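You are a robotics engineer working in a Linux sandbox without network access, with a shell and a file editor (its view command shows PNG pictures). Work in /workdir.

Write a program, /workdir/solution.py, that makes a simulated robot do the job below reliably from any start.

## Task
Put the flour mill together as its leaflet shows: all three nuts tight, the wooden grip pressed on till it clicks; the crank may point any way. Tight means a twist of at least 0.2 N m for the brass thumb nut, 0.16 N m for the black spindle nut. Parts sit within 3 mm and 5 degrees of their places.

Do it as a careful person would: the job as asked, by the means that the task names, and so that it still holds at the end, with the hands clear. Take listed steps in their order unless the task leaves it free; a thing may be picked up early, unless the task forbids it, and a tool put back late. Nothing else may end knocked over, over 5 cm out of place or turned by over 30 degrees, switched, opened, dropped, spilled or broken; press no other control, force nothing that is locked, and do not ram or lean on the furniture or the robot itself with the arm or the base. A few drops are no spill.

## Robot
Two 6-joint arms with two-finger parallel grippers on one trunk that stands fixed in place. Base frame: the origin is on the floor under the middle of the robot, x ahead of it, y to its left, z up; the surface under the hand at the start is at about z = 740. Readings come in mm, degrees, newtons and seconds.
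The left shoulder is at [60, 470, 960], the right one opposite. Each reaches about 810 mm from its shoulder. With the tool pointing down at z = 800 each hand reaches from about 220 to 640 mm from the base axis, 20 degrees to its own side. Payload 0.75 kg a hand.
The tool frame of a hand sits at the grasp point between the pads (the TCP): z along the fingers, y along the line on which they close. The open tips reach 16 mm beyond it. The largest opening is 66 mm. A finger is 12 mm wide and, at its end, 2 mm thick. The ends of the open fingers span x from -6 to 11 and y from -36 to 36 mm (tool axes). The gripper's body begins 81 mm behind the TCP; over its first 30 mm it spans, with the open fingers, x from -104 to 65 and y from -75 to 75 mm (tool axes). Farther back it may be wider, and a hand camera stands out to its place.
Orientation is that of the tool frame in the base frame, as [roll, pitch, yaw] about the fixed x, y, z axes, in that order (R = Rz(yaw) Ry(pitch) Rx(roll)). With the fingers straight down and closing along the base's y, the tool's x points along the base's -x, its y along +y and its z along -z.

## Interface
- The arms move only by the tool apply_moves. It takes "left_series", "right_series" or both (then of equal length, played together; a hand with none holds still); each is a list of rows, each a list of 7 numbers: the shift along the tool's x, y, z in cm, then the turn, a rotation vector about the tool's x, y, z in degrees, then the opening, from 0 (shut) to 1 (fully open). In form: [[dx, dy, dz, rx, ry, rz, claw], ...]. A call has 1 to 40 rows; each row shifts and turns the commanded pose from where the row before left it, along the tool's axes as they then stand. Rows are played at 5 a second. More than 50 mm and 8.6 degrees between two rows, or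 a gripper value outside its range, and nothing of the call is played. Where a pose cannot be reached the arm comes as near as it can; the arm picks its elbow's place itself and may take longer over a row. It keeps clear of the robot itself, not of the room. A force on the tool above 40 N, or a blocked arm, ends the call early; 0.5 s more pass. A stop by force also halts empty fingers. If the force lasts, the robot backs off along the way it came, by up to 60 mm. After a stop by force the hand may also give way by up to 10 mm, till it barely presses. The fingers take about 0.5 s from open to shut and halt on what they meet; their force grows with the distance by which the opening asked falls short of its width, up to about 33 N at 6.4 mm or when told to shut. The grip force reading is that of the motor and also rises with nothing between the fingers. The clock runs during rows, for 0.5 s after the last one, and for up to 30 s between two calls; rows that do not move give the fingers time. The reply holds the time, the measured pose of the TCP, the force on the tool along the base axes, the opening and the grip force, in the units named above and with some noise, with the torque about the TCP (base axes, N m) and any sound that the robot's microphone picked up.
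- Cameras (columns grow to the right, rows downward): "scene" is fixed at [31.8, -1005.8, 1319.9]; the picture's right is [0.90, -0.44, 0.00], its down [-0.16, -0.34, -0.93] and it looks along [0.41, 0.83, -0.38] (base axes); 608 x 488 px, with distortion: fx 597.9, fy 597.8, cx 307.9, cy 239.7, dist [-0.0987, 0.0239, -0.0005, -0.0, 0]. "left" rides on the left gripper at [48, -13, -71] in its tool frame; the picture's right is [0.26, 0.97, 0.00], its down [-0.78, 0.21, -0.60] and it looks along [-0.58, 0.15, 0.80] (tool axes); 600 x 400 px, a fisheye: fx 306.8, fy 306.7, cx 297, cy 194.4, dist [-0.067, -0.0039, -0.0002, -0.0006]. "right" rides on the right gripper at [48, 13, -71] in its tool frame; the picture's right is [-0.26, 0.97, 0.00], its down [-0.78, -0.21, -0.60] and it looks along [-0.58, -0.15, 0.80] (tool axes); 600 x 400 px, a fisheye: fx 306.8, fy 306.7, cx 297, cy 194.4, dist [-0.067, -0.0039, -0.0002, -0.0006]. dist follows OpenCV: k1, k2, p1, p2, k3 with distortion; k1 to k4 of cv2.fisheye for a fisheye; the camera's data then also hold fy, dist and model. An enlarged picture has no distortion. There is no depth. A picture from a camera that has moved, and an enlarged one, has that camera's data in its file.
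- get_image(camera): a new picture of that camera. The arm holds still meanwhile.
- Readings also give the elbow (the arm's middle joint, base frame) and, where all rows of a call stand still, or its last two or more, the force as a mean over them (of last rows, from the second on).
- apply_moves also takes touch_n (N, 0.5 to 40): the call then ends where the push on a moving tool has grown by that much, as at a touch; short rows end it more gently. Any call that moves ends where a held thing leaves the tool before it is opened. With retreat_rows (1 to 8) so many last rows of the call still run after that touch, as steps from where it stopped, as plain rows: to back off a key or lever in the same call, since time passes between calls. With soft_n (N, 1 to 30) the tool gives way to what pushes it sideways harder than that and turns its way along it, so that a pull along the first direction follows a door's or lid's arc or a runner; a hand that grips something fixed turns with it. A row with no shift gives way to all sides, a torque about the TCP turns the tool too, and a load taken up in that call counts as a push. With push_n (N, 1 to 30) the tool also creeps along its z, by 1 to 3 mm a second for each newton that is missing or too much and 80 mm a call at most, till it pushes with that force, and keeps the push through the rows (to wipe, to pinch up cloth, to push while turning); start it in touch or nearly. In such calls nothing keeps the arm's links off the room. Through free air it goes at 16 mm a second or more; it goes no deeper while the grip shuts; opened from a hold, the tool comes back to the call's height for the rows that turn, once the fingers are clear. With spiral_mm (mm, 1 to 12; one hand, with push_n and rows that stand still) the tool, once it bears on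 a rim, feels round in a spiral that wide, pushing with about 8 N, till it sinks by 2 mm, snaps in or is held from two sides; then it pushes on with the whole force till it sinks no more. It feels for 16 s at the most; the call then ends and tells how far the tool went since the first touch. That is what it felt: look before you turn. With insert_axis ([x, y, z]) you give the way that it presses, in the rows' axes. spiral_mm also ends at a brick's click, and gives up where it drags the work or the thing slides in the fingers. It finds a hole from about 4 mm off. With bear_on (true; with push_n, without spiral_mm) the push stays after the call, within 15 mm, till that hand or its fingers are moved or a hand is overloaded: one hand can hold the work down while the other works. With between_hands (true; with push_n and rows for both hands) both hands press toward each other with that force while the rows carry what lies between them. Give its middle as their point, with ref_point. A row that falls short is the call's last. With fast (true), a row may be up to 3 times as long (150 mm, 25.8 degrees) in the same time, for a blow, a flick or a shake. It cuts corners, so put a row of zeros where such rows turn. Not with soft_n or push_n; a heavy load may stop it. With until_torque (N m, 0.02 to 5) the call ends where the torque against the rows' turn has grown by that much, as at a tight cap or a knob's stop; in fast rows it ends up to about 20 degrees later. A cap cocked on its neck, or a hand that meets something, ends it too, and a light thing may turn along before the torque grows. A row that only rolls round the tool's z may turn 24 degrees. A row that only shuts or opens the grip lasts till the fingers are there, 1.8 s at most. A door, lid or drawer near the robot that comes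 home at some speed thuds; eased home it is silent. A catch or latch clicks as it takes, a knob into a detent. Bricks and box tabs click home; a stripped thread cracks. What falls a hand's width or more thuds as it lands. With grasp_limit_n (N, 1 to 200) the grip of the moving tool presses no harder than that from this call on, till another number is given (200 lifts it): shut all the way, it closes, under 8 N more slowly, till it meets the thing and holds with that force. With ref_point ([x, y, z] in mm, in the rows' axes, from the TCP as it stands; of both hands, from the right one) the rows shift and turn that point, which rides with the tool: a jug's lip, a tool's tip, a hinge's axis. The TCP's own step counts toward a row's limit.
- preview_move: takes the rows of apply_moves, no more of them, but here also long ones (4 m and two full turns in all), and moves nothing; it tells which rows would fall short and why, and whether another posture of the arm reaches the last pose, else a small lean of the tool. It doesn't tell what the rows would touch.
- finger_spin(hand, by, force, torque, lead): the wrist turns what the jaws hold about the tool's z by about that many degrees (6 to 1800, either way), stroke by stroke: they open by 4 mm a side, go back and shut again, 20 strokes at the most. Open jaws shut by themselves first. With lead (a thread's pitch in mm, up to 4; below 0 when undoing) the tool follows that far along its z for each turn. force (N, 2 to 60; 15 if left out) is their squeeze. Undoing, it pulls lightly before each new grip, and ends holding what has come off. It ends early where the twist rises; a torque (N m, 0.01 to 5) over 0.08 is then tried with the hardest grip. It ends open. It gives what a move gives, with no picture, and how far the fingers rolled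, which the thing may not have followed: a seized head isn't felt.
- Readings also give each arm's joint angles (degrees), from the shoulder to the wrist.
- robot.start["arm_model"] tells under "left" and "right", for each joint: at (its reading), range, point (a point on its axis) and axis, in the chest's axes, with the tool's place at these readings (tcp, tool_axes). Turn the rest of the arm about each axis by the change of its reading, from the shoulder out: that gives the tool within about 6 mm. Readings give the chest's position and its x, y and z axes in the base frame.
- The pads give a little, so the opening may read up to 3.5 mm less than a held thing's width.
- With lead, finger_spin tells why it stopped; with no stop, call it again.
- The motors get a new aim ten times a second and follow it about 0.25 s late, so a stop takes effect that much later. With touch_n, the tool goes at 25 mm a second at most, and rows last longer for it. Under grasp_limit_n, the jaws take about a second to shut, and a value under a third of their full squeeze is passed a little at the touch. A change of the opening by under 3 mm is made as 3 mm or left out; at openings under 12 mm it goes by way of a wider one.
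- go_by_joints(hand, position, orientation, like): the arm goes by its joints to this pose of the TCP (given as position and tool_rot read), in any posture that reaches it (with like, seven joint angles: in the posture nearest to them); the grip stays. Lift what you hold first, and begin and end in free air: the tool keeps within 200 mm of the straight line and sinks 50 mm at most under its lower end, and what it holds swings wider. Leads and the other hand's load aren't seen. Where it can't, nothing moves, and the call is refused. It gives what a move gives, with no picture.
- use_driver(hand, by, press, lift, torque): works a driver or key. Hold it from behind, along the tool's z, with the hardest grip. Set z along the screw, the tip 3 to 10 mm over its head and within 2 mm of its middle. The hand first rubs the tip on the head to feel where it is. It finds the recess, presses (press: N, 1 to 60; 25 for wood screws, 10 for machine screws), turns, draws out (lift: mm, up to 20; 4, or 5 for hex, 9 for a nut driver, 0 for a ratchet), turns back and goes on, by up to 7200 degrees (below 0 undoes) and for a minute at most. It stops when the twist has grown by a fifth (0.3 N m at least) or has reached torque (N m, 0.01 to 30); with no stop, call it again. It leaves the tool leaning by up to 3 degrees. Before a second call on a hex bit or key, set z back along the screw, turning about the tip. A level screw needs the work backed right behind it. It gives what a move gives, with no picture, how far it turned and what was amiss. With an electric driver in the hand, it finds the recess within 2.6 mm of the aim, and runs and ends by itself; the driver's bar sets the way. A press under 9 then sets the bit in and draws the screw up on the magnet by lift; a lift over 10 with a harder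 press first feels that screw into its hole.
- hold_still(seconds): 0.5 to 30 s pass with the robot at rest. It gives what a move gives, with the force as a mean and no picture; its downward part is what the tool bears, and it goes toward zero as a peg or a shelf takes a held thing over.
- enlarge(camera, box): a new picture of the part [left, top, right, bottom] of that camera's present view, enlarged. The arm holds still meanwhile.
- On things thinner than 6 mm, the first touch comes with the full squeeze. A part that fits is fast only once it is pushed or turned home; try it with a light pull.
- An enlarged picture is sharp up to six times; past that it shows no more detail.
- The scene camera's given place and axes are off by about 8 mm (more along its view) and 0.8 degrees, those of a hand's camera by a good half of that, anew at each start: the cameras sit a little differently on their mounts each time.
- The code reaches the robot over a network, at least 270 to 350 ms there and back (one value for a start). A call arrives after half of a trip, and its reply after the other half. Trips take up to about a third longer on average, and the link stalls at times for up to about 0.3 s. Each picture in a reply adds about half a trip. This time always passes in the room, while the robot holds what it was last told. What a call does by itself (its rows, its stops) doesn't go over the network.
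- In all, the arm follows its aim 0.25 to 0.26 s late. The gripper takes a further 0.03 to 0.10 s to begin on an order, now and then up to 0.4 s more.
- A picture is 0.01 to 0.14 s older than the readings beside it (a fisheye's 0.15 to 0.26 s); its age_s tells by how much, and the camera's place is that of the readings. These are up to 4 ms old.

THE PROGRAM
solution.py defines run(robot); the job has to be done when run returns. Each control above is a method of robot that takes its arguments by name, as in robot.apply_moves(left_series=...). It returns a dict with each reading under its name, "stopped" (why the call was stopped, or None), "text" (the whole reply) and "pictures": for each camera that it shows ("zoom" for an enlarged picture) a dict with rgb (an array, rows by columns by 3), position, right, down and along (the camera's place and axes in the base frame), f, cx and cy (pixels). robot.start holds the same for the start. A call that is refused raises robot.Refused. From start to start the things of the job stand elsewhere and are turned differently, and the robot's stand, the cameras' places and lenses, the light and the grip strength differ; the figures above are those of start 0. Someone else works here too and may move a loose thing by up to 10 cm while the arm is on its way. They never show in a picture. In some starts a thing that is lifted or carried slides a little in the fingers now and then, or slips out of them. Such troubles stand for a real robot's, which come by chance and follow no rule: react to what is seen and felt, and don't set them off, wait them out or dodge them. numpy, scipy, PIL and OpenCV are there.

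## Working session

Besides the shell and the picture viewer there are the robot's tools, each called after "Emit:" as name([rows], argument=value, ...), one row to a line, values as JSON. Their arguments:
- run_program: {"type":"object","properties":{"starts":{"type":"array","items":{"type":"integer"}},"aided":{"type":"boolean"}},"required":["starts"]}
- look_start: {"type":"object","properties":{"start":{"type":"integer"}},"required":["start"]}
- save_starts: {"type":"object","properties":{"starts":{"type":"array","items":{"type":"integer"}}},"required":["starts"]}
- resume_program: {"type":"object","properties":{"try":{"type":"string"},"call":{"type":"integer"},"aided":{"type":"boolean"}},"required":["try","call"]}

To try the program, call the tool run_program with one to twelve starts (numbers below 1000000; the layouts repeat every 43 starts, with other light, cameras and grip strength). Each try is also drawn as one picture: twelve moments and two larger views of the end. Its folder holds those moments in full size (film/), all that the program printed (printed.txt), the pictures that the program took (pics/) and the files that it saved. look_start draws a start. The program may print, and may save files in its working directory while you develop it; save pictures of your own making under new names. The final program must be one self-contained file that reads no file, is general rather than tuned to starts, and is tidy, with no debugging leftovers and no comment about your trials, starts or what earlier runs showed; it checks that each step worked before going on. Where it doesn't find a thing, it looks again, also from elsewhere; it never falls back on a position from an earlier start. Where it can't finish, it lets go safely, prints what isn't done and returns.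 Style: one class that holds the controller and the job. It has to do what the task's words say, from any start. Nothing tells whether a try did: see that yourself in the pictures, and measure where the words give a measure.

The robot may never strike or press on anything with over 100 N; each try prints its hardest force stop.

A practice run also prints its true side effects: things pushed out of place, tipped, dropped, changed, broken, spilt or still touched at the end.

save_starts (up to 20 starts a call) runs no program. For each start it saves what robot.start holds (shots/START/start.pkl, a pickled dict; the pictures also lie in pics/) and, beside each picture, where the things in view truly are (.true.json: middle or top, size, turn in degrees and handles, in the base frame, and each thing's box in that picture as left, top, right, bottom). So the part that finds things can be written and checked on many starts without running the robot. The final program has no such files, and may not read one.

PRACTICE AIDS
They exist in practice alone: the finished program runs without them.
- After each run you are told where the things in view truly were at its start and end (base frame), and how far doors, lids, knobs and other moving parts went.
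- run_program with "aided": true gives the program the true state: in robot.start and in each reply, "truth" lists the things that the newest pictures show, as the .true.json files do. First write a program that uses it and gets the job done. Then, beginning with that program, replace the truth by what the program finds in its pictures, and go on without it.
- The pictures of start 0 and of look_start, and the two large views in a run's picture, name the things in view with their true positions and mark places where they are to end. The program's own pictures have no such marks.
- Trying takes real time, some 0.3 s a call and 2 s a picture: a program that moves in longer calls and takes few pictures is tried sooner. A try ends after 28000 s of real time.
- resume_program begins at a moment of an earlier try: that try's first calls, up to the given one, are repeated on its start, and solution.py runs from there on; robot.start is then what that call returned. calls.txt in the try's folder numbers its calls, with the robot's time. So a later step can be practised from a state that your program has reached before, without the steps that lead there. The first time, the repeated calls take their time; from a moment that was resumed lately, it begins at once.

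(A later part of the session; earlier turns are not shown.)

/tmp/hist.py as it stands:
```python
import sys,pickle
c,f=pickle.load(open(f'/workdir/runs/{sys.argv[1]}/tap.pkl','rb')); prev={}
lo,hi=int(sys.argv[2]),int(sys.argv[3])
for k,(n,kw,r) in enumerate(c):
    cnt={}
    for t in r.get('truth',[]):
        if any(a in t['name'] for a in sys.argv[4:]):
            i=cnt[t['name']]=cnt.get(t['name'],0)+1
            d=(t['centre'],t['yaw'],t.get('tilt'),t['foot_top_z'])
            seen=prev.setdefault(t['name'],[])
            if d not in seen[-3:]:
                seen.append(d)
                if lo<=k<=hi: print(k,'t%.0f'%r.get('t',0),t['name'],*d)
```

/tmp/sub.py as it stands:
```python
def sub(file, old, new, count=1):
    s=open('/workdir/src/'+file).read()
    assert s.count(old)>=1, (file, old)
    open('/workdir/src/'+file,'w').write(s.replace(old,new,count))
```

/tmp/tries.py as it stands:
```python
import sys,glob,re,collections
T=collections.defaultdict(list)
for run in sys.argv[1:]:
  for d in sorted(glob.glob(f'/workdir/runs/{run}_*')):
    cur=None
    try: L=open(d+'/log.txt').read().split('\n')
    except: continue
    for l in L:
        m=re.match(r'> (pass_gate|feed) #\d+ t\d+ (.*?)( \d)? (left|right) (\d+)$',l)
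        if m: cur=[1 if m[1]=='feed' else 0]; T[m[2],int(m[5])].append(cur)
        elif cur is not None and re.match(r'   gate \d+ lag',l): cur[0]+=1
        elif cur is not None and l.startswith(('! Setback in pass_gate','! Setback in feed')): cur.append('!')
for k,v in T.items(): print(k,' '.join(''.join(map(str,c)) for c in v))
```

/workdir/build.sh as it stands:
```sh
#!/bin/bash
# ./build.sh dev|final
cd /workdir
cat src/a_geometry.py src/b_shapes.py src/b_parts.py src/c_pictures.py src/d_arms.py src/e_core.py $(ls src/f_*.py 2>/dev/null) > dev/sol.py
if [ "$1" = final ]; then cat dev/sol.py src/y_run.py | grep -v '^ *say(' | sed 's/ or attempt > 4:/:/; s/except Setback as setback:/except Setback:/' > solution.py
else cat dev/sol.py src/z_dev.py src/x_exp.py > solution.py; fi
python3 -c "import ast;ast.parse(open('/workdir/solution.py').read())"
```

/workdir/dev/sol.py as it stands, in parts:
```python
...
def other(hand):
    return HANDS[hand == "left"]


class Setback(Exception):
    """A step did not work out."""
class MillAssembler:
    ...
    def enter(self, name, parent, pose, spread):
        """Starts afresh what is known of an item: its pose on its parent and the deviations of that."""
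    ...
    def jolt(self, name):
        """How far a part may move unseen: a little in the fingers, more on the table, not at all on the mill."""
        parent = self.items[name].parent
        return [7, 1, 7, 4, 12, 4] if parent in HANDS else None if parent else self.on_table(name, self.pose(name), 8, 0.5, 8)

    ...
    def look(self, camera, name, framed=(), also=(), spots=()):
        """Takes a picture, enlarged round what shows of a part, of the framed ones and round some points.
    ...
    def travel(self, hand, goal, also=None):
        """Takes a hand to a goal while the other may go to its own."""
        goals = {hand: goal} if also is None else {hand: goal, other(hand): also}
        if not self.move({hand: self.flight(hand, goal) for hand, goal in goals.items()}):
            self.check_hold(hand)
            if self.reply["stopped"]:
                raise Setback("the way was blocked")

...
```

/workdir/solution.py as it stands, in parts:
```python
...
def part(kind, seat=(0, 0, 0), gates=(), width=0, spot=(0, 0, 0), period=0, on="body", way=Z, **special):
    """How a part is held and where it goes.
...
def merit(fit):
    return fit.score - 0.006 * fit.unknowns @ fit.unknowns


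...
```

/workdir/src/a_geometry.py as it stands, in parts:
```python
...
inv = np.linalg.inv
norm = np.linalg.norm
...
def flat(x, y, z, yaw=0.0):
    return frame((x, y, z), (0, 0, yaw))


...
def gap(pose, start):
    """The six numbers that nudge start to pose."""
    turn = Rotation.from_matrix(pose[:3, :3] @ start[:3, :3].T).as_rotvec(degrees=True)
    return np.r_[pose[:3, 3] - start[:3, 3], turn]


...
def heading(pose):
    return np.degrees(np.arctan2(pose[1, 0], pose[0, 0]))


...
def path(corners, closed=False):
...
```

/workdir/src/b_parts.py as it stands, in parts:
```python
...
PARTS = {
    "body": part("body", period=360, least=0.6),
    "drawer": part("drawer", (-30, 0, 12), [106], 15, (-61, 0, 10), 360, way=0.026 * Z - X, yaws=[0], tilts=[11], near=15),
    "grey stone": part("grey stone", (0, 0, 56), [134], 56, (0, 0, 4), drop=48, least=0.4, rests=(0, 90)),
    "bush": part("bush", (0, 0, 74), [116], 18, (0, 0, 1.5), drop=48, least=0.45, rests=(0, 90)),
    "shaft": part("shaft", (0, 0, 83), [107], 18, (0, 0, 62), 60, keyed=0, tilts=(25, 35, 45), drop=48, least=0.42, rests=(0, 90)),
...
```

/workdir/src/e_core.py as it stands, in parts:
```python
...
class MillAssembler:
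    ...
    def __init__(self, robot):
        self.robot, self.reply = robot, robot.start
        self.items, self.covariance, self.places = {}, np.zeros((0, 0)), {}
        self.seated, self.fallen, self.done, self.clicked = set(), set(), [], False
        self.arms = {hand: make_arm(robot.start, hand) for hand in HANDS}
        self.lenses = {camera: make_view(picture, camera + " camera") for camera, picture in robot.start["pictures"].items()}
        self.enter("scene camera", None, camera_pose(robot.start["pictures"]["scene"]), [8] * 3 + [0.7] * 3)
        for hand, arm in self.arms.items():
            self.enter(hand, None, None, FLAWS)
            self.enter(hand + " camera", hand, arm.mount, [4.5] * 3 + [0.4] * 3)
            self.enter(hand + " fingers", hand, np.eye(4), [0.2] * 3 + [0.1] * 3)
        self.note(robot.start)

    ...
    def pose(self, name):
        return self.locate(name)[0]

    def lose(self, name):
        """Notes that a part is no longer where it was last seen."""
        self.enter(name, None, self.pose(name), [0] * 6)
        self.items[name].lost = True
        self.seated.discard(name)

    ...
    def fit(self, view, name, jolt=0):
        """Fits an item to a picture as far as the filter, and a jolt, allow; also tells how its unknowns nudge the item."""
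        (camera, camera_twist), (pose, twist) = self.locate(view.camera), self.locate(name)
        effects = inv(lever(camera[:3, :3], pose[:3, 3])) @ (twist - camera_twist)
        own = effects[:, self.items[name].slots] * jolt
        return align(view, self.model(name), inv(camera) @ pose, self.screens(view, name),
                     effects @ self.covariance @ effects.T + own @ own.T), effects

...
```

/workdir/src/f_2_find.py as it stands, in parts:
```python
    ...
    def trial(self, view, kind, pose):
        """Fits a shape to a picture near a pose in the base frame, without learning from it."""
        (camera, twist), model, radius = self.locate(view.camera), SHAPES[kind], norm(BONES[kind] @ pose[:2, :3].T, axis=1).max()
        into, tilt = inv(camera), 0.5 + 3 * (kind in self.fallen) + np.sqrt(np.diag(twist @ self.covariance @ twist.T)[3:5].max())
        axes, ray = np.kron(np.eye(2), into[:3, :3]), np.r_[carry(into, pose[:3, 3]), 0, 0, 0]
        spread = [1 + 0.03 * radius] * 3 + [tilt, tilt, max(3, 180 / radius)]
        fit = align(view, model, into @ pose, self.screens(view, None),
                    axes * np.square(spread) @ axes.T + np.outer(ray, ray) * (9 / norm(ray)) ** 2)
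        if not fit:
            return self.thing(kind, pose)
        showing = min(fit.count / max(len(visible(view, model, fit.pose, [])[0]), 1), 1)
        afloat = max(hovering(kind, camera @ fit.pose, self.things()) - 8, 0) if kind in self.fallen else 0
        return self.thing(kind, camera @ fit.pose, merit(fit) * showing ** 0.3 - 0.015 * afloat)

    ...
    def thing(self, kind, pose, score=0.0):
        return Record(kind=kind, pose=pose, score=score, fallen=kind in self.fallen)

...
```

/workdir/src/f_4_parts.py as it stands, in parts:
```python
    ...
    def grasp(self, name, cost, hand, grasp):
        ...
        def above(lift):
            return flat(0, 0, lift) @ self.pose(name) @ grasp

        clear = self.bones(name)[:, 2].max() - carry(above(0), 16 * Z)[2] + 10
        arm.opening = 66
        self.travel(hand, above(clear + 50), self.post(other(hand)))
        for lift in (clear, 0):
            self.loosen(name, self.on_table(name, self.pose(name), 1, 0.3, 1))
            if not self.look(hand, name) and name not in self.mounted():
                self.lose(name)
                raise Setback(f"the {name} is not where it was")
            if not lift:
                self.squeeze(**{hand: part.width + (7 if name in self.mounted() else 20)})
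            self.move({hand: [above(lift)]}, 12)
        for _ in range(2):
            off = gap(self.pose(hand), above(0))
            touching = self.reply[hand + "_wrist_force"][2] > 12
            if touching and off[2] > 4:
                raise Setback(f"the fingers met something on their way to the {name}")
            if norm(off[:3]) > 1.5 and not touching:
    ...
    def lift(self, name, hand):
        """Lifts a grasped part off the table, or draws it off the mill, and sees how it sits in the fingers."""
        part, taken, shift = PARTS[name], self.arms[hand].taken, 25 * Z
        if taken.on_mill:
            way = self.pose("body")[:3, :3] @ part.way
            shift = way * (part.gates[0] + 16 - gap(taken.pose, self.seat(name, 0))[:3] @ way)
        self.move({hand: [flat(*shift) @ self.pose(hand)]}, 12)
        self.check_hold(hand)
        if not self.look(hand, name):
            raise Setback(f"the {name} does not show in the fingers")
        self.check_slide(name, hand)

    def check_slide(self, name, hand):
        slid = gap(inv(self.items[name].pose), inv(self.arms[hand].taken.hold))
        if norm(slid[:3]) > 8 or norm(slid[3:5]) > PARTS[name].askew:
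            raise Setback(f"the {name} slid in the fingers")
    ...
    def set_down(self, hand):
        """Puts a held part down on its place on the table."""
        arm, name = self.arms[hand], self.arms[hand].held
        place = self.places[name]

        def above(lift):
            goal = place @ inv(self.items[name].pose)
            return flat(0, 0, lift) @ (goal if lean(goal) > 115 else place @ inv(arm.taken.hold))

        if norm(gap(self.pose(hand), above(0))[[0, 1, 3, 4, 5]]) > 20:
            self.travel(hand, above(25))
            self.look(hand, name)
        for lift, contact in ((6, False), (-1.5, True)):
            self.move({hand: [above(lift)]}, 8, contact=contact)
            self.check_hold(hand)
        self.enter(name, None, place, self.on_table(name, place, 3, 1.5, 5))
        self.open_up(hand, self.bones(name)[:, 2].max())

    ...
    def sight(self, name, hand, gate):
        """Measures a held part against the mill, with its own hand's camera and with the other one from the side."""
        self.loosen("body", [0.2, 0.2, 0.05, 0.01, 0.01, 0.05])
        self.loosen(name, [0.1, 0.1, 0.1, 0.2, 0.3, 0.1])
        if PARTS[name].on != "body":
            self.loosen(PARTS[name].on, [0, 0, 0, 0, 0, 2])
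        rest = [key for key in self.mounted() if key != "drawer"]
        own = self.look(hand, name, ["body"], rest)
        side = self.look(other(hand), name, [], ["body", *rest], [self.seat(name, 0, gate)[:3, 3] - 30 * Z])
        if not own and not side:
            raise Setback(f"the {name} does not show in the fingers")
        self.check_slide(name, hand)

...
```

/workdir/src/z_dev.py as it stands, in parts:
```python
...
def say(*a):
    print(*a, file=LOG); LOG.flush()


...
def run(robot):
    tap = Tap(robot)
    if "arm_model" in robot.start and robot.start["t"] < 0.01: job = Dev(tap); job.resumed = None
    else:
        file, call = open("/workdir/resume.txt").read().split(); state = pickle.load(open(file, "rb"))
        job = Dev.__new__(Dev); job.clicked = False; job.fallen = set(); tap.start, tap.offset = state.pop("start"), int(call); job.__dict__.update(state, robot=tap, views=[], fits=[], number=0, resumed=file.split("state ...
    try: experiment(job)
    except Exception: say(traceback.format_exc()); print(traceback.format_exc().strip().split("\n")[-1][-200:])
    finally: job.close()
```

View /tmp/o.png

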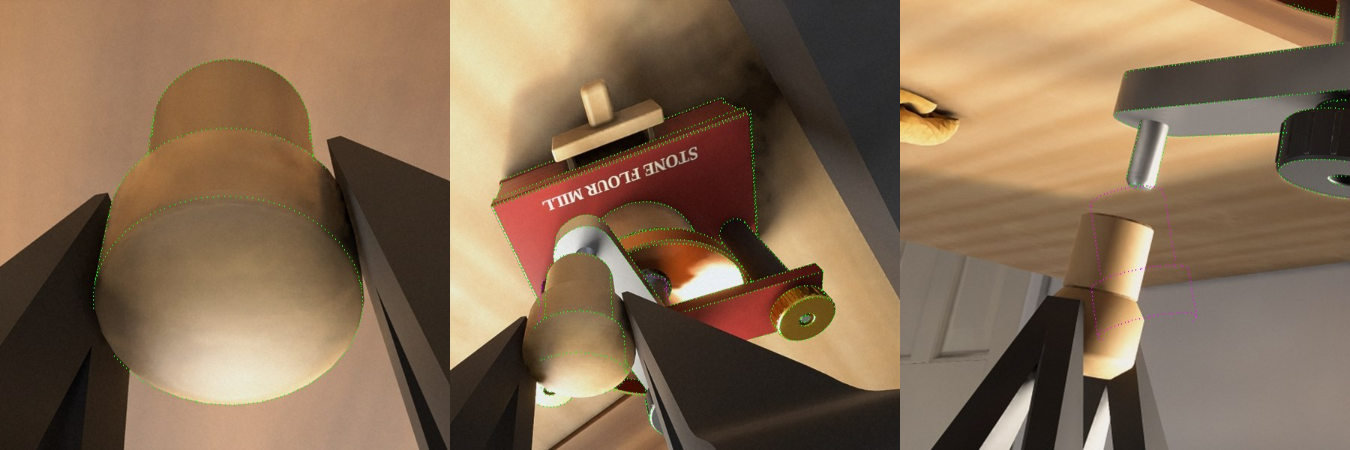

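```bash
cd /workdir && python3 - <<'E'
import sys; sys.path.insert(0,'/tmp')
from sub import sub
sub('f_4_parts.py','''        if not self.look(hand, name):
            raise Setback(f"the {name} does not show in the fingers")
        self.check_slide(name, hand)

    def check_slide(self, name, hand):
        slid = gap(inv(self.items[name].pose), inv(self.arms[hand].taken.hold))
''','''        if not self.see_hold(name, hand):
            raise Setback(f"the {name} does not show in the fingers")
        self.check_slide(name, hand)

    def see_hold(self, name, hand, *others):
        """Looks at a held part with its hand's camera; where it seems to have slid far, the other camera has a say."""
        former = self.items[name].pose
        seen = self.look(hand, name, *others)
        if norm(gap(self.items[name].pose, former)) > 7 and not self.look(other(hand), name):
            self.enter(name, hand, former, 0.6 * np.array(self.jolt(name)))
            seen = self.look(other(hand), name) | self.look(hand, name)
        return seen

    def check_slide(self, name, hand):
        item, hold = self.items[name], self.arms[hand].taken.hold
        if not PARTS[name].period:
            item.pose = item.pose @ flat(0, 0, 0, heading(inv(item.pose) @ hold))
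        slid = gap(inv(item.pose), inv(hold))
''')
sub('f_4_parts.py','''        own = self.look(hand, name, ["body"], rest)''','''        own = self.see_hold(name, hand, ["body"], rest)''')
sub('f_4_parts.py','''                self.look(hand, name)
                say("   gate"''','''                self.see_hold(name, hand)
                say("   gate"''')
sub('f_4_parts.py','''            self.travel(hand, above(25))
            self.look(hand, name)''','''            self.travel(hand, above(25))
            self.see_hold(name, hand)''')
E
./build.sh dev; grep -n "def heading" -A3 src/a_geometry.py; sed -n 150,229p src/c_pictures.py; awk '/^> survey/,/checkpoint survey/' runs/043_start15/log.txt | grep "^>\|note" ; awk '/checkpoint pillar 1/,/checkpoint pillar 2/' runs/043_start15/log.txt | grep "^>\|^note\|guesses\|plan \|REJ.*pillar 2\|pillar 2 .*REJ" | cut -c1-250
```

```text
53:def heading(pose):
54-    return np.degrees(np.arctan2(pose[1, 0], pose[0, 0]))
55-
56-
    blurs = [blur for blur in BLURS if np.prod(2 * np.floor(3 * spans / blur + 0.3) + 1) > 2000]
    blurs = BLURS[:len(blurs) + 1][::-1]
    pool = SCATTER * np.minimum(1.3, 3 * spans / blurs[0])
    for blur in (blurs[0], *blurs):
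        scores = agreement(view, nudges(pose, pool @ basis.T), points[few], tangents[few], blur) - 0.006 * (pool ** 2).sum(1)
        seeds = pool[peaks(scores, pool * spans, 12, 1.5 * blur)]
        pool = (seeds[:, None] + SCATTER[:120] * np.minimum(0.7, 0.6 * blur / spans)).reshape(-1, 6)
    fits = [refine(view, model, pose, others, basis, seed, 8) for seed in seeds[:3]]
    best = max(fits, key=merit)
    return max([best] + [refine(view, model, pose, others, basis, best.unknowns, reach) for reach in (8, 24)], key=merit)


def merit(fit):
    return fit.score - 0.006 * fit.unknowns @ fit.unknowns


def refine(view, model, pose, others, basis, unknowns, reach):
    scale = view.f[0] / norm(pose[:3, 3])
    finest, noise = max(2.0, 0.55 * scale), np.hypot(0.5, 0.12 * scale)
    for number, reach in enumerate(np.geomspace(max(reach, 1.5 * finest), finest, 5)):
        placed = nudge(pose, basis @ unknowns)
        if number in (0, 3):
            points, tangents = visible(view, model, placed, others)
        if len(points) < 12:
            return Record(score=0.0, count=0, unknowns=unknowns, basis=basis, covariance=np.eye(6), pose=placed)
        pixels, normal, rows = slopes(view, placed, points, tangents)
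        offsets, clear = nearest_edges(view, pixels, normal, reach)
        rows, change = rows @ basis, np.zeros(6)
        for width in np.array([0.7, 0.5, 0.4, 0.4]) * reach:
            weights = (clear / noise / (1 + ((offsets - rows @ change) / width) ** 2)) ** 2 / max(1, len(points) / 80)
            information = np.eye(6) + rows.T @ (weights[:, None] * rows)
            change = np.linalg.solve(information, rows.T @ (weights * offsets) - unknowns)
        unknowns = unknowns + change
    placed = nudge(pose, basis @ unknowns)
    score = agreement(view, [placed], points, tangents, 1.5 if scale < 4 else 2)[0]
    return Record(score=score, count=len(points), unknowns=unknowns, basis=basis, covariance=inv(information), pose=placed)


def sweep(view, model, rest, period, camera, allowed, others):
    """Likely poses of a shape anywhere in an enlarged picture that allowed(spots) permits, the best first.

    The shape lies as the pose rest has it, but for a level shift and a turn that repeats every period degrees.
    """
    eye, into, level = camera[:3, 3], inv(camera), rest[2, 3]
    height, width = view.rgb.shape[:2]

    def ground(pixels):
        rays = np.c_[(pixels - view.centre) / view.f, np.ones(len(pixels))] @ camera[:3, :3].T
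        return eye + rays * ((level - eye[2]) / np.minimum(rays[:, 2], -0.05))[:, None]

    def polished(pose):
        points, tangents = visible(view, model, into @ pose, others, 7)
        share = len(points) / max(len(visible(view, model, into @ pose, [], 7)[0]), 1)
        if len(points) < 8:
            return 0, pose
        for size in (blur, blur / 2):
            batch = nudges(pose, SCATTER[:150] * [size / scale, size / scale, 2, 0.5, 0.5, 50 * size / radius * bool(period)])
            score = agreement(view, into @ batch, points, tangents, max(size / 2, 1.5))
            pose = batch[score.argmax()]
        return score.max() * share ** 0.3, pose

    middle = ground(np.array([[width / 2, height / 2]]))[0]
    scale = view.f[0] / norm(middle - eye)
    radius = scale * norm(carry(rest, skeleton(model))[:, :2], axis=1).max()
    blur = min(BLURS[1:], key=lambda size: abs(np.log(size * 13 / radius)))
    spots = ground(np.mgrid[0:width:1.3 * blur, 0:height:1.3 * blur].reshape(2, -1).T)
    spots = spots[allowed(spots)]
    poses, scores = [np.zeros((0, 4, 4))], [[]]
    for turn in np.arange(0, period or 1, np.degrees(1.5 * blur / radius)) if len(spots) else ():
        points, tangents = visible(view, model, into @ flat(*middle[:2], 0, bearing(middle - eye) + turn) @ rest, [])
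        few = slice(None, None, len(points) // 70 + 1)
        batch = nudges(rest, np.c_[spots[:, :2], 0 * spots, bearing((spots - eye).T) + turn])
        score = agreement(view, into @ batch, points[few], tangents[few], blur)
        best = np.argsort(-score)[:600 if period < 90 else 100]
        poses.append(batch[best])
        scores.append(score[best])
    poses = np.concatenate(poses)
    places = np.c_[poses[:, :2, 3], poses[:, :2, 1] * (30 if period > 90 else 0)]
    found = [polished(pose) for pose in poses[peaks(np.concatenate(scores), places, 30, 8)]]
    return [pose for score, pose in sorted(found, key=lambda pair: -pair[0]) if score > 0.25]
> survey #9 t13
> search #9 t13 400
> search #55 t151 330
> search #55 t151 380
> search #55 t151 400
note survey drawer [ 510. -157.  767.] off by 16
note survey pillar 2 [ 707. -175.  780.] off by 37
note missing []
> stand_up #384 t846 pillar 2
   plan pillar 2 right cost 29.4 tilt 45 swing -3 place 13.4 [350  24] 3.0s
> grasp #384 t846 pillar 2 29.380346452939506 right
   v168 right pillar 2      REJ 0.13 n 314 u0.8 [ 3.1 -4.2 -1.8  0.   0.  -0. ] 0.5s
note the pillar 2 is not where it was
> recover #386 t858 pillar 2
> find #386 t858 pillar 2
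> search #386 t858
   guesses [('pillar', np.float64(0.72), 2, 488.0, -234.0, 764.0), ('pillar', np.float64(0.71), 1, 676.0, -282.0, 748.0), ('pillar', np.float64(0.51), 91, 589.0, -161.0, 774.0), ('pillar', np.float64(0.5), 91, 591.0, -241.0, 769.0), ('pillar', np.flo
   guesses [('pillar', np.float64(0.72), 2, 488.0, -234.0, 764.0), ('pillar', np.float64(0.71), 1, 676.0, -282.0, 748.0), ('pillar', np.float64(0.51), 91, 589.0, -161.0, 774.0), ('pillar', np.float64(0.5), 91, 591.0, -241.0, 769.0), ('pillar', np.flo
> search #393 t863 340
   guesses []
> stand_up #393 t863 pillar 2
   plan pillar 2 right cost 12.3 tilt 2 swing -1 place 12.3 [40 12] 5.4s
> grasp #393 t863 pillar 2 12.292463729396582 right
   v176 right pillar 2      REJ 0.20 n 343 u1.5 [-0.4 -0.  -0.6  0.2 -0.4  0. ] 0.5s
note the pillar 2 is not where it was
> recover #397 t882 pillar 2
> find #397 t882 pillar 2
> search #397 t882
   guesses [('pillar', np.float64(0.94), 2, 679.0, -281.0, 748.0), ('pillar', np.float64(0.8), 7, 671.0, -281.0, 748.0), ('pillar', np.float64(0.76), 89, 600.0, -309.0, 757.0), ('pillar', np.float64(0.64), 2, 713.0, -278.0, 732.0), ('pillar', np.floa
   guesses [('pillar', np.float64(0.94), 2, 679.0, -281.0, 748.0), ('pillar', np.float64(0.8), 7, 671.0, -281.0, 748.0), ('pillar', np.float64(0.76), 89, 600.0, -309.0, 757.0), ('pillar', np.float64(0.64), 2, 713.0, -278.0, 732.0), ('pillar', np.floa
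   guesses [('pillar', np.float64(0.94), 2, 679.0, -281.0, 748.0), ('pillar', np.float64(0.8), 7, 671.0, -281.0, 748.0), ('pillar', np.float64(0.76), 89, 600.0, -309.0, 757.0), ('pillar', np.float64(0.64), 2, 713.0, -278.0, 732.0), ('pillar', np.floa
> search #403 t887 340
   guesses []
> stand_up #403 t887 pillar 2
   plan pillar 2 right cost 22.4 tilt 23 swing 3 place 13.5 [330  24] 4.5s
> grasp #403 t887 pillar 2 22.41682853516302 right
> place #412 t916 pillar 2 right
> pass_gate #414 t924 pillar 2 right 102
> inspect #430 t952 pillar 2 28.69009613919814
   v191 left  pillar 2      REJ 0.42 n  35 u1.9 [ 0.6  0.4  0.7 -0.3  0.4  0. ] 0.1s
```

```bash
cd /workdir && python3 - <<'E'
import sys; sys.path.insert(0,'/tmp')
from sub import sub
sub('e_core.py','''        self.seated, self.fallen, self.done, self.clicked = set(), set(), [], False''','''        self.seated, self.fallen, self.phantoms, self.done, self.clicked = set(), set(), [], [], False''')
sub('f_2_find.py','''        return self.thing(kind, camera @ fit.pose, merit(fit) * showing ** 0.3 - 0.015 * afloat)''','''        refuted = sum(thing.kind == kind and norm(gap(thing.pose, camera @ fit.pose)[:3]) < 15 for thing in self.phantoms)
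        return self.thing(kind, camera @ fit.pose, merit(fit) * showing ** 0.3 - 0.015 * afloat - 0.15 * refuted)''')
sub('f_4_parts.py','''                self.lose(name)
                raise Setback(f"the {name} is not where it was")''','''                self.lose(name)
                self.phantoms.append(self.thing(part.kind, self.pose(name)))
                raise Setback(f"the {name} is not where it was")''')
sub('z_dev.py','job.fallen = set();','job.fallen = set(); job.phantoms = [];')
E
./build.sh dev && timeout 600 python3 dev/fake.py 2>&1 | tail -3; python3 -m pyflakes solution.py 2>/dev/null | head
```

```text
right flaws [0. 0. 0. 0. 0. 0. 0. 0. 0. 0. 0. 0. 0. 0. 0. 0. 0. 0. 0.] mount [-4.94  0.98 -4.75 -0.07  0.39 -0.22]
cpu 382.028713201
```

Emit:
run_program(starts=[57,59,60,19,55,52], aided=true)

```text
start 57: the program ran to its end; ended at 1783 s after 926 calls; force stops 0; side effects: none; picture: runs/045_start57/film.png
truly, at the start (base frame, mm): red mill body middle [573.0, 6.0, 835.0], turned -74.0 degrees; flour drawer middle [500.0, -155.0, 767.0], turned -90.0 degrees; grey millstone middle [432.0, 183.0, 759.0], turned -87.0 degrees; brass bush middle [505.0, 318.0, 754.0], turned -87.0 degrees; drive shaft middle [648.0, 181.0, 798.0], turned -87.0 degrees; beige millstone middle [426.0, 293.0, 760.0], turned -87.0 degrees; wooden stone casing middle [542.0, 188.0, 771.0], turned -87.0 degrees; copper hopper middle [613.0, 306.0, 770.0], turned -87.0 degrees; black pillar middle [677.0, -180.0, 791.0], turned -90.0 degrees; black pillar middle [677.0, -280.0, 791.0], turned -90.0 degrees; red bridge bar middle [620.0, -230.0, 762.0], turned -90.0 degrees; mill crank middle [558.0, -278.0, 765.0], turned -90.0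 degrees; brass thumb nut middle [500.0, -235.0, 757.0], turned -90.0 degrees; brass thumb nut middle [500.0, -305.0, 757.0], turned -90.0 degrees; black spindle nut middle [440.0, -235.0, 758.0], turned -90.0 degrees; wooden crank grip middle [440.0, -305.0, 770.0], turned -90.0 degrees
truly, at the end (base frame, mm): red mill body middle [302.0, 1.0, 835.0], turned -28.0 degrees; flour drawer middle [287.0, -25.0, 768.0], turned -28.0 degrees; grey millstone middle [303.0, 1.0, 804.0], turned -120.0 degrees; drive shaft middle [303.0, 1.0, 870.0], turned -161.0 degrees; beige millstone middle [302.0, 1.0, 823.0], turned -99.0 degrees; wooden stone casing middle [303.0, 2.0, 816.0], turned -83.0 degrees; copper hopper middle [302.0, 1.0, 854.0], turned -134.0 degrees; black pillar middle [245.0, 32.0, 836.0], turned -43.0 degrees; black pillar middle [358.0, -29.0, 836.0], turned 29.0 degrees; red bridge bar middle [303.0, 1.0, 881.0], turned -29.0 degrees; mill crank middle [295.0, -35.0, 919.0], turned -102.0 degrees; brass thumb nut middle [246.0, 31.0, 892.0], turned -59.0 degrees; brass thumb nut middle [358.0, -29.0, 892.0], turned -81.0 degrees; black spindle nut middle [302.0, 1.0, 927.0], turned -84.0 degrees; wooden crank grip middle [287.0, -74.0, 933.0], turned -46.0 degrees; millstone board middle [534.0, 249.0, 752.0], turned -87.0 degrees
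all done

start 59: the program ran to its end; ended at 1935 s after 1012 calls; force stops 0; side effects: none; picture: runs/045_start59/film.png
truly, at the start (base frame, mm): red mill body middle [571.0, 43.0, 835.0], turned -91.0 degrees; flour drawer middle [500.0, -155.0, 767.0], turned -90.0 degrees; grey millstone middle [429.0, 196.0, 759.0], turned -88.0 degrees; brass bush middle [504.0, 329.0, 754.0], turned -88.0 degrees; drive shaft middle [645.0, 189.0, 798.0], turned -88.0 degrees; beige millstone middle [425.0, 306.0, 760.0], turned -88.0 degrees; wooden stone casing middle [539.0, 198.0, 771.0], turned -88.0 degrees; copper hopper middle [612.0, 315.0, 770.0], turned -88.0 degrees; black pillar middle [677.0, -180.0, 791.0], turned -90.0 degrees; black pillar middle [677.0, -280.0, 791.0], turned -90.0 degrees; red bridge bar middle [620.0, -230.0, 762.0], turned -90.0 degrees; mill crank middle [558.0, -278.0, 765.0], turned -90.0 degrees; brass thumb nut middle [500.0, -235.0, 757.0], turned -90.0 degrees; brass thumb nut middle [500.0, -305.0, 757.0], turned -90.0 degrees; black spindle nut middle [440.0, -235.0, 758.0], turned -90.0 degrees; wooden crank grip middle [440.0, -305.0, 770.0], turned -90.0 degrees
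truly, at the end (base frame, mm): red mill body middle [297.0, 0.0, 835.0], turned -26.0 degrees; flour drawer middle [284.0, -27.0, 768.0], turned -26.0 degrees; grey millstone middle [297.0, -1.0, 804.0], turned -118.0 degrees; drive shaft middle [297.0, -1.0, 870.0], turned -153.0 degrees; beige millstone middle [297.0, 0.0, 823.0], turned -96.0 degrees; wooden stone casing middle [297.0, -2.0, 816.0], turned -178.0 degrees; copper hopper middle [297.0, -2.0, 854.0], turned -130.0 degrees; black pillar middle [355.0, -28.0, 836.0], turned -61.0 degrees; black pillar middle [240.0, 27.0, 836.0], turned -126.0 degrees; red bridge bar middle [298.0, 0.0, 881.0], turned -26.0 degrees; mill crank middle [295.0, -38.0, 919.0], turned -94.0 degrees; brass thumb nut middle [355.0, -28.0, 892.0], turned -129.0 degrees; brass thumb nut middle [239.0, 27.0, 892.0], turned -75.0 degrees; black spindle nut middle [297.0, 0.0, 927.0], turned -109.0 degrees; wooden crank grip middle [292.0, -77.0, 933.0], turned -59.0 degrees; millstone board middle [532.0, 260.0, 752.0], turned -88.0 degrees
all done

start 60: the program ran to its end; ended at 2161 s after 1139 calls; force stops 0; side effects: none; picture: runs/045_start60/film.png
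truly, at the start (base frame, mm): red mill body middle [548.0, -2.0, 835.0], turned -96.0 degrees; flour drawer middle [500.0, -155.0, 767.0], turned -90.0 degrees; grey millstone middle [434.0, 204.0, 759.0], turned -90.0 degrees; brass bush middle [514.0, 334.0, 754.0], turned -90.0 degrees; drive shaft middle [649.0, 189.0, 798.0], turned -90.0 degrees; beige millstone middle [434.0, 314.0, 760.0], turned -90.0 degrees; wooden stone casing middle [544.0, 202.0, 771.0], turned -90.0 degrees; copper hopper middle [621.0, 316.0, 770.0], turned -90.0 degrees; black pillar middle [677.0, -180.0, 791.0], turned -90.0 degrees; black pillar middle [677.0, -280.0, 791.0], turned -90.0 degrees; red bridge bar middle [620.0, -230.0, 762.0], turned -90.0 degrees; mill crank middle [558.0, -278.0, 765.0], turned -90.0 degrees; brass thumb nut middle [500.0, -235.0, 757.0], turned -90.0 degrees; brass thumb nut middle [500.0, -305.0, 757.0], turned -90.0 degrees; black spindle nut middle [440.0, -235.0, 758.0], turned -90.0 degrees; wooden crank grip middle [440.0, -305.0, 770.0], turned -90.0 degrees
truly, at the end (base frame, mm): red mill body middle [302.0, -5.0, 835.0], turned -31.0 degrees; flour drawer middle [285.0, -31.0, 768.0], turned -31.0 degrees; grey millstone middle [302.0, -6.0, 804.0], turned -116.0 degrees; brass bush middle [301.0, -6.0, 817.0], turned -147.0 degrees; drive shaft middle [302.0, -5.0, 870.0], turned -161.0 degrees; beige millstone middle [302.0, -6.0, 823.0], turned -102.0 degrees; wooden stone casing middle [301.0, -7.0, 816.0], turned 172.0 degrees; copper hopper middle [301.0, -7.0, 854.0], turned -147.0 degrees; black pillar middle [356.0, -39.0, 836.0], turned 36.0 degrees; red bridge bar middle [301.0, -6.0, 881.0], turned -32.0 degrees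; mill crank middle [559.0, -277.0, 765.0], turned -88.0 degrees; brass thumb nut middle [357.0, -39.0, 892.0], turned -4.0 degrees; brass thumb nut middle [247.0, 28.0, 892.0], turned -79.0 degrees; black spindle nut middle [440.0, -235.0, 758.0], turned -90.0 degrees; wooden crank grip middle [440.0, -305.0, 770.0], turned -90.0 degrees; crank board middle [555.0, -230.0, 752.0], turned -90.0 degrees
<run_path>.Setback: the crank slid in the fingers

start 19: the program ran to its end; ended at 1808 s after 936 calls; force stops 0; side effects: none; picture: runs/045_start19/film.png
truly, at the start (base frame, mm): red mill body middle [520.0, 15.0, 835.0], turned -90.0 degrees; flour drawer middle [500.0, -155.0, 767.0], turned -90.0 degrees; grey millstone middle [450.0, 210.0, 759.0], turned -90.0 degrees; brass bush middle [530.0, 340.0, 754.0], turned -90.0 degrees; drive shaft middle [665.0, 195.0, 798.0], turned -90.0 degrees; beige millstone middle [450.0, 320.0, 760.0], turned -90.0 degrees; wooden stone casing middle [560.0, 208.0, 771.0], turned -90.0 degrees; copper hopper middle [637.0, 322.0, 770.0], turned -90.0 degrees; black pillar middle [677.0, -180.0, 791.0], turned -90.0 degrees; black pillar middle [677.0, -280.0, 791.0], turned -90.0 degrees; red bridge bar middle [620.0, -230.0, 762.0], turned -90.0 degrees; mill crank middle [558.0, -278.0, 765.0], turned -90.0 degrees; brass thumb nut middle [500.0, -235.0, 757.0], turned -90.0 degrees; brass thumb nut middle [500.0, -305.0, 757.0], turned -90.0 degrees; black spindle nut middle [440.0, -235.0, 758.0], turned -90.0 degrees; wooden crank grip middle [440.0, -305.0, 770.0], turned -90.0 degrees
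truly, at the end (base frame, mm): red mill body middle [301.0, -1.0, 835.0], turned -30.0 degrees; flour drawer middle [285.0, -26.0, 768.0], turned -30.0 degrees; grey millstone middle [301.0, -1.0, 804.0], turned -111.0 degrees; drive shaft middle [301.0, 0.0, 870.0], turned -163.0 degrees; beige millstone middle [301.0, 0.0, 823.0], turned -102.0 degrees; wooden stone casing middle [300.0, 0.0, 816.0], turned 168.0 degrees; copper hopper middle [301.0, 0.0, 854.0], turned -123.0 degrees; black pillar middle [245.0, 32.0, 836.0], turned -42.0 degrees; black pillar middle [356.0, -33.0, 836.0], turned 40.0 degrees; red bridge bar middle [300.0, 0.0, 881.0], turned -30.0 degrees; mill crank middle [293.0, -36.0, 919.0], turned -103.0 degrees; brass thumb nut middle [246.0, 32.0, 892.0], turned -152.0 degrees; brass thumb nut middle [356.0, -33.0, 892.0], turned 122.0 degrees; black spindle nut middle [301.0, -1.0, 927.0], turned -35.0 degrees; wooden crank grip middle [283.0, -75.0, 933.0], turned -58.0 degrees
all done

start 55: the program ran to its end; ended at 1875 s after 944 calls; force stops 0; side effects: none; picture: runs/045_start55/film.png
truly, at the start (base frame, mm): red mill body middle [583.0, 24.0, 835.0], turned -80.0 degrees; flour drawer middle [500.0, -155.0, 767.0], turned -90.0 degrees; grey millstone middle [421.0, 215.0, 759.0], turned -93.0 degrees; brass bush middle [507.0, 341.0, 754.0], turned -93.0 degrees; drive shaft middle [635.0, 189.0, 798.0], turned -93.0 degrees; beige millstone middle [426.0, 324.0, 760.0], turned -93.0 degrees; wooden stone casing middle [531.0, 207.0, 771.0], turned -93.0 degrees; copper hopper middle [613.0, 318.0, 770.0], turned -93.0 degrees; black pillar middle [677.0, -180.0, 791.0], turned -90.0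 degrees; black pillar middle [677.0, -280.0, 791.0], turned -90.0 degrees; red bridge bar middle [620.0, -230.0, 762.0], turned -90.0 degrees; mill crank middle [558.0, -278.0, 765.0], turned -90.0 degrees; brass thumb nut middle [500.0, -235.0, 757.0], turned -90.0 degrees; brass thumb nut middle [500.0, -305.0, 757.0], turned -90.0 degrees; black spindle nut middle [440.0, -235.0, 758.0], turned -90.0 degrees; wooden crank grip middle [440.0, -305.0, 770.0], turned -90.0 degrees
truly, at the end (base frame, mm): red mill body middle [307.0, -1.0, 835.0], turned -27.0 degrees; flour drawer middle [293.0, -27.0, 768.0], turned -27.0 degrees; grey millstone middle [307.0, 0.0, 804.0], turned -119.0 degrees; drive shaft middle [307.0, -1.0, 870.0], turned -158.0 degrees; beige millstone middle [307.0, 0.0, 823.0], turned -97.0 degrees; wooden stone casing middle [306.0, 0.0, 816.0], turned -119.0 degrees; copper hopper middle [307.0, 0.0, 854.0], turned -142.0 degrees; black pillar middle [364.0, -30.0, 836.0], turned -60.0 degrees; black pillar middle [251.0, 28.0, 836.0], turned -128.0 degrees; red bridge bar middle [308.0, -1.0, 881.0], turned -27.0 degrees; mill crank middle [303.0, -37.0, 919.0], turned -98.0 degrees; brass thumb nut middle [250.0, 28.0, 892.0], turned -55.0 degrees; brass thumb nut middle [364.0, -30.0, 892.0], turned 37.0 degrees; black spindle nut middle [307.0, -1.0, 927.0], turned -175.0 degrees; wooden crank grip middle [297.0, -77.0, 933.0], turned -45.0 degrees; millstone board middle [529.0, 269.0, 752.0], turned -93.0 degrees
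all done

start 52: the program ran to its end; ended at 1895 s after 968 calls; force stops 0; side effects: none; picture: runs/045_start52/film.png
truly, at the start (base frame, mm): red mill body middle [515.0, 0.0, 835.0], turned -79.0 degrees; flour drawer middle [500.0, -155.0, 767.0], turned -90.0 degrees; grey millstone middle [452.0, 197.0, 759.0], turned -92.0 degrees; brass bush middle [536.0, 325.0, 754.0], turned -92.0 degrees; drive shaft middle [666.0, 176.0, 798.0], turned -92.0 degrees; beige millstone middle [455.0, 307.0, 760.0], turned -92.0 degrees; wooden stone casing middle [562.0, 192.0, 771.0], turned -92.0 degrees; copper hopper middle [642.0, 304.0, 770.0], turned -92.0 degrees; black pillar middle [677.0, -180.0, 791.0], turned -90.0 degrees; black pillar middle [677.0, -280.0, 791.0], turned -90.0 degrees; red bridge bar middle [620.0, -230.0, 762.0], turned -90.0 degrees; mill crank middle [558.0, -278.0, 765.0], turned -90.0 degrees; brass thumb nut middle [500.0, -235.0, 757.0], turned -90.0 degrees; brass thumb nut middle [500.0, -305.0, 757.0], turned -90.0 degrees; black spindle nut middle [440.0, -235.0, 758.0], turned -90.0 degrees; wooden crank grip middle [440.0, -305.0, 770.0], turned -90.0 degrees
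truly, at the end (base frame, mm): red mill body middle [300.0, -7.0, 835.0], turned -31.0 degrees; flour drawer middle [283.0, -32.0, 768.0], turned -31.0 degrees; grey millstone middle [299.0, -7.0, 804.0], turned -116.0 degrees; brass bush middle [299.0, -7.0, 817.0], turned -148.0 degrees; drive shaft middle [300.0, -7.0, 870.0], turned -155.0 degrees; beige millstone middle [299.0, -6.0, 823.0], turned -155.0 degrees; wooden stone casing middle [299.0, -7.0, 816.0], turned -94.0 degrees; copper hopper middle [300.0, -6.0, 854.0], turned -135.0 degrees; black pillar middle [245.0, 27.0, 836.0], turned -137.0 degrees; black pillar middle [354.0, -41.0, 836.0], turned -57.0 degrees; red bridge bar middle [299.0, -7.0, 881.0], turned -32.0 degrees; mill crank middle [297.0, -44.0, 919.0], turned -95.0 degrees; brass thumb nut middle [245.0, 26.0, 892.0], turned -102.0 degrees; brass thumb nut middle [354.0, -40.0, 892.0], turned -91.0 degrees; black spindle nut middle [300.0, -7.0, 927.0], turned -172.0 degrees; wooden crank grip middle [293.0, -83.0, 933.0], turned -62.0 degrees
all done
```

```bash
cd /workdir; python3 /tmp/tries.py 045; grep "^note" runs/045*/log.txt | grep -v "missing \[\]\|survey drawer" | cut -d/ -f2- | sed 's/log.txt:note//'; awk '/checkpoint thumb nut 2/,0' runs/045_start60/log.txt | grep "^>\|crank \|squeeze {'right': 0\|gate\|miss\|^note" | grep -v "left  crank\|stand_up" | sed 's/ \+/ /g' | cut -c1-110 | head -50
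```

```text
('drawer', 106) 4 2 1 1 1! 3 3
('grey stone', 134) 1 1 1 1 1 1
('bush', 116) 1 1 1 1 1 1
('shaft', 107) 1 2 1 1 1 1
('beige stone', 105) 1 1 1 1 1 1
('casing', 134) 1 1 1 1 1 1
('casing', 38) 1 1 1 1 1 1
('hopper', 95) 1 1 1 1 1 1
('hopper', 6) 1 1 1 1 1 1
('pillar', 102) 1 1 1 1 1 1 1 1 0! 1 1 1 1
('bridge', 41) 1 1 1 1 1 1
('bridge', 29) 3 1 1 3 1 1
('bridge', 20) 1 1 2 1 5 1
('thumb nut', 13) 3 1 1 1 1 1 1 1 1 1 1 1
('crank', 12) 1 6 4 2 8 6! 4! 8! 8! 4! 5!
('spindle nut', 11) 1 1 1 1 1
('grip', 18) 1 1 1 1 1
045_start52/ the hopper is not where it was
045_start59/ the drawer slid in the fingers
045_start59/ the pillar 1 slid in the fingers
045_start60/ the crank slid in the fingers
045_start60/ the crank slid in the fingers
045_start60/ the crank does not go on
045_start60/ the crank does not go on
045_start60/ the crank slid in the fingers
045_start60/ the crank slid in the fingers
 plan crank right cost 6.7 tilt 0 swing 66 place 4.7 [0 0] 0.1s
> grasp #753 t1448 crank 6.675256830598732 right
 v255 right crank ok 0.96 n 487 u1.1 [-3.3 0.4 2.2 0. 0.1 0.6] 0.4s
 v256 right crank ok 0.97 n 470 u1.7 [-0.2 -0.4 0.4 0. 0.2 -0. ] 0.2s
 #762 squeeze {'right': 0} [(22.1, 30.0)]
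 v257 right crank ok 0.94 n 378 u1.3 [ 0.4 1. -0.6 -0.4 -0. 0.2] 0.3s
> place #764 t1470 crank right
> pass_gate #766 t1477 crank right 12
 v259 right crank ok 0.88 n 366 u0.3 [ 0. -0. -0. -0. 0. -0.] 0.1s
 v261 right crank ok 0.87 n 363 u1.5 [ 0. -0. 0. -0.4 0.1 -0.1] 0.1s
 miss [0.56 0.35] [ 0.28 0.22 0.56 0.13 -0.09 -0.01]
 v263 right crank ok 0.90 n 376 u0.9 [ 0. -0. 0. -0. 0. -0.] 0.1s
 gate 12 lag 11.1 11.2
 v264 right crank ok 0.86 n 376 u2.7 [-0.1 0. 0. 0. 0. -0. ] 0.1s
 gate 12 lag 10.4 10.7
 v265 right crank ok 0.87 n 370 u2.8 [ 0. -0.1 0.1 0.7 -0.1 -0.1] 0.2s
 v267 right crank ok 0.88 n 364 u2.2 [ 0.1 0.1 0.3 0.3 -0. -0.1] 0.1s
 miss [-0.2 0.18] [ 0.14 0.11 -0.2 -0.26 0.06 -0.13]
 v269 right crank JLT 0.89 n 381 u0.6 [ 0.1 0.3 2.6 5.5 -1. -0.3] 0.5s
 gate 12 lag 8.8 12.3
 v270 right crank JLT 0.90 n 383 u0.4 [ 0.1 0.4 1.5 4. -0.7 -0.1] 0.5s
 gate 12 lag 9.2 11.8
 v271 right crank ok 0.87 n 378 u0.2 [ 0. 0. 0. 0. -0. 0.] 0.1s
 v273 right crank ok 0.87 n 373 u1.3 [-0. -0.1 -0. -0.3 0.1 0. ] 0.1s
 miss [-2.64 0.23] [-0.2 0.09 -2.64 -0.34 -0.11 -0.22]
 v275 right crank ok 0.88 n 381 u1.0 [-0. -0. 0. -0. 0. -0.] 0.1s
 gate 12 lag 11.5 11.5
 v276 right crank JLT 0.90 n 386 u0.5 [ 0.3 0.4 1.8 4.6 -0.8 -0.4] 0.4s
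 gate 12 lag 9.1 11.9
! Setback in pass_gate the crank slid in the fingers
! Setback in place the crank slid in the fingers
note the crank slid in the fingers
> set_down #804 t1543 right
 v277 right crank ok 0.92 n 381 u0.4 [ 0. 0. 0. -0. -0. -0.] 0.1s
 plan crank right cost 6.7 tilt 0 swing 67 place 4.7 [0 0] 0.1s
> grasp #815 t1566 crank 6.69553918677663 right
 v280 right crank ok 0.96 n 488 u0.9 [ 0.7 0.9 -0.7 0. -0.1 0.4] 0.4s
 v281 right crank ok 0.96 n 481 u0.8 [-0.4 -0.2 0.3 0. 0.1 -0. ] 0.2s
 #823 squeeze {'right': 0} [(22.1, 29.6)]
 v282 right crank ok 0.94 n 379 u1.0 [ 0.3 0.9 -0. -0.4 -0. 0.4] 0.3s
> place #825 t1585 crank right
> pass_gate #827 t1592 crank right 12
 v284 right crank ok 0.87 n 364 u0.9 [ 0. -0. 0. -0.1 0.1 -0.1] 0.1s
 v286 right crank ok 0.87 n 368 u1.4 [ 0. -0. -0. -0.4 0.1 -0.1] 0.1s
 miss [0.16 0.47] [ 0.39 0.26 0.16 -0.24 0.19 -0.13]
 v288 right crank JLT 0.89 n 383 u0.8 [ 0.3 0.2 3. 6.6 -1.5 -0.7] 0.5s
 gate 12 lag 8.1 13.5
 v290 right crank JLT 0.90 n 385 u0.6 [ 0.3 0.2 2.3 5.5 -1. -0.5] 0.5s
 gate 12 lag 8.9 12.7
 v291 right crank ok 0.85 n 378 u0.2 [ 0. 0. 0. 0. -0. -0.] 0.1s
```

```bash
cd /workdir && for d in runs/045* runs/043* runs/042*; do echo $d $(awk '/^> grasp .* crank/{p=1} p&&/squeeze \{.right.: 0/{print $5,$6; exit}' $d/log.txt); done; n=$(grep "checkpoint thumb nut 2" runs/045_start60/log.txt | awk '{print $NF}'); python3 /tmp/hist.py 045_start60 $n $((n+75)) "mill crank" | sed 's/mill crank//; s/\.0//g' | head -40
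```

```text
runs/045_start19 [(22.1, 33.0)]
runs/045_start52 [(22.2, 23.0)]
runs/045_start55 [(22.1, 33.2)]
runs/045_start57 [(22.2, 33.6)]
runs/045_start59 [(22.1, 32.6)]
runs/045_start60 [(22.1, 30.0)]
runs/043_start13 [(22.1, 28.9)]
runs/043_start14
runs/043_start15 [(22.1, 33.4)]
runs/043_start16
runs/043_start17
runs/043_start18 [(22.0, 32.3)]
runs/042_start10 [(22.2, 26.1)]
runs/042_start11
runs/042_start12 [(22.3, 27.1)]
runs/042_start7 [(22.1, 33.1)]
runs/042_start8 [(22.1, 31.2)]
runs/042_start9
763 t1470  [557, -279, 785] -90 1 [770, 800]
764 t0  [557, -279, 785] -90 1 [770, 801]
765 t0  [557, -279, 786] -90 1 [770, 801]
766 t1477  [294, -42, 954] -103 1 [938, 970]
767 t0  [294, -42, 954] -103 1 [938, 969]
768 t0  [294, -42, 953] -103 1 [937, 969]
769 t1482  [293, -43, 935] -104 0 [920, 950]
771 t0  [293, -43, 935] -104 0 [919, 950]
772 t1485  [294, -44, 934] -103 0 [918, 949]
773 t1487  [293, -44, 936] -103 1 [920, 952]
774 t1489  [292, -43, 936] -103 1 [920, 951]
775 t1491  [293, -42, 932] -103 1 [916, 948]
777 t1493  [293, -41, 934] -103 1 [918, 950]
778 t1499  [293, -42, 931] -103 3 [914, 948]
780 t1502  [293, -43, 941] -103 2 [925, 958]
782 t0  [293, -43, 942] -103 2 [925, 958]
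783 t1506  [294, -43, 935] -103 1 [919, 951]
785 t0  [294, -43, 935] -103 1 [918, 951]
786 t1510  [292, -43, 935] -103 1 [919, 951]
787 t1512  [292, -43, 928] -103 7 [908, 949]
788 t0  [292, -43, 928] -103 8 [906, 949]
789 t1514  [293, -43, 932] -103 2 [916, 949]
790 t1521  [293, -44, 929] -103 5 [910, 949]
792 t1524  [294, -43, 944] -103 1 [928, 960]
795 t1528  [293, -43, 937] -103 1 [922, 952]
796 t0  [293, -43, 937] -103 1 [921, 952]
798 t1531  [293, -43, 935] -103 0 [920, 951]
799 t1533  [292, -43, 933] -103 1 [918, 948]
800 t1535  [292, -42, 932] -103 1 [916, 948]
802 t1537  [291, -42, 935] -103 1 [920, 951]
803 t1543  [293, -44, 929] -103 6 [908, 949]
805 t1550  [560, -279, 790] -90 1 [774, 806]
806 t0  [560, -279, 790] -90 1 [774, 805]
807 t1552  [558, -279, 772] -90 1 [756, 787]
808 t1554  [560, -277, 767] -90 1 [751, 782]
810 t1558  [559, -277, 765] -90 0 [750, 780]
823 t1584  [558, -278, 765] -89 0 [750, 780]
824 t1585  [558, -278, 785] -89 0 [770, 800]
826 t0  [558, -277, 786] -89 0 [771, 801]
```

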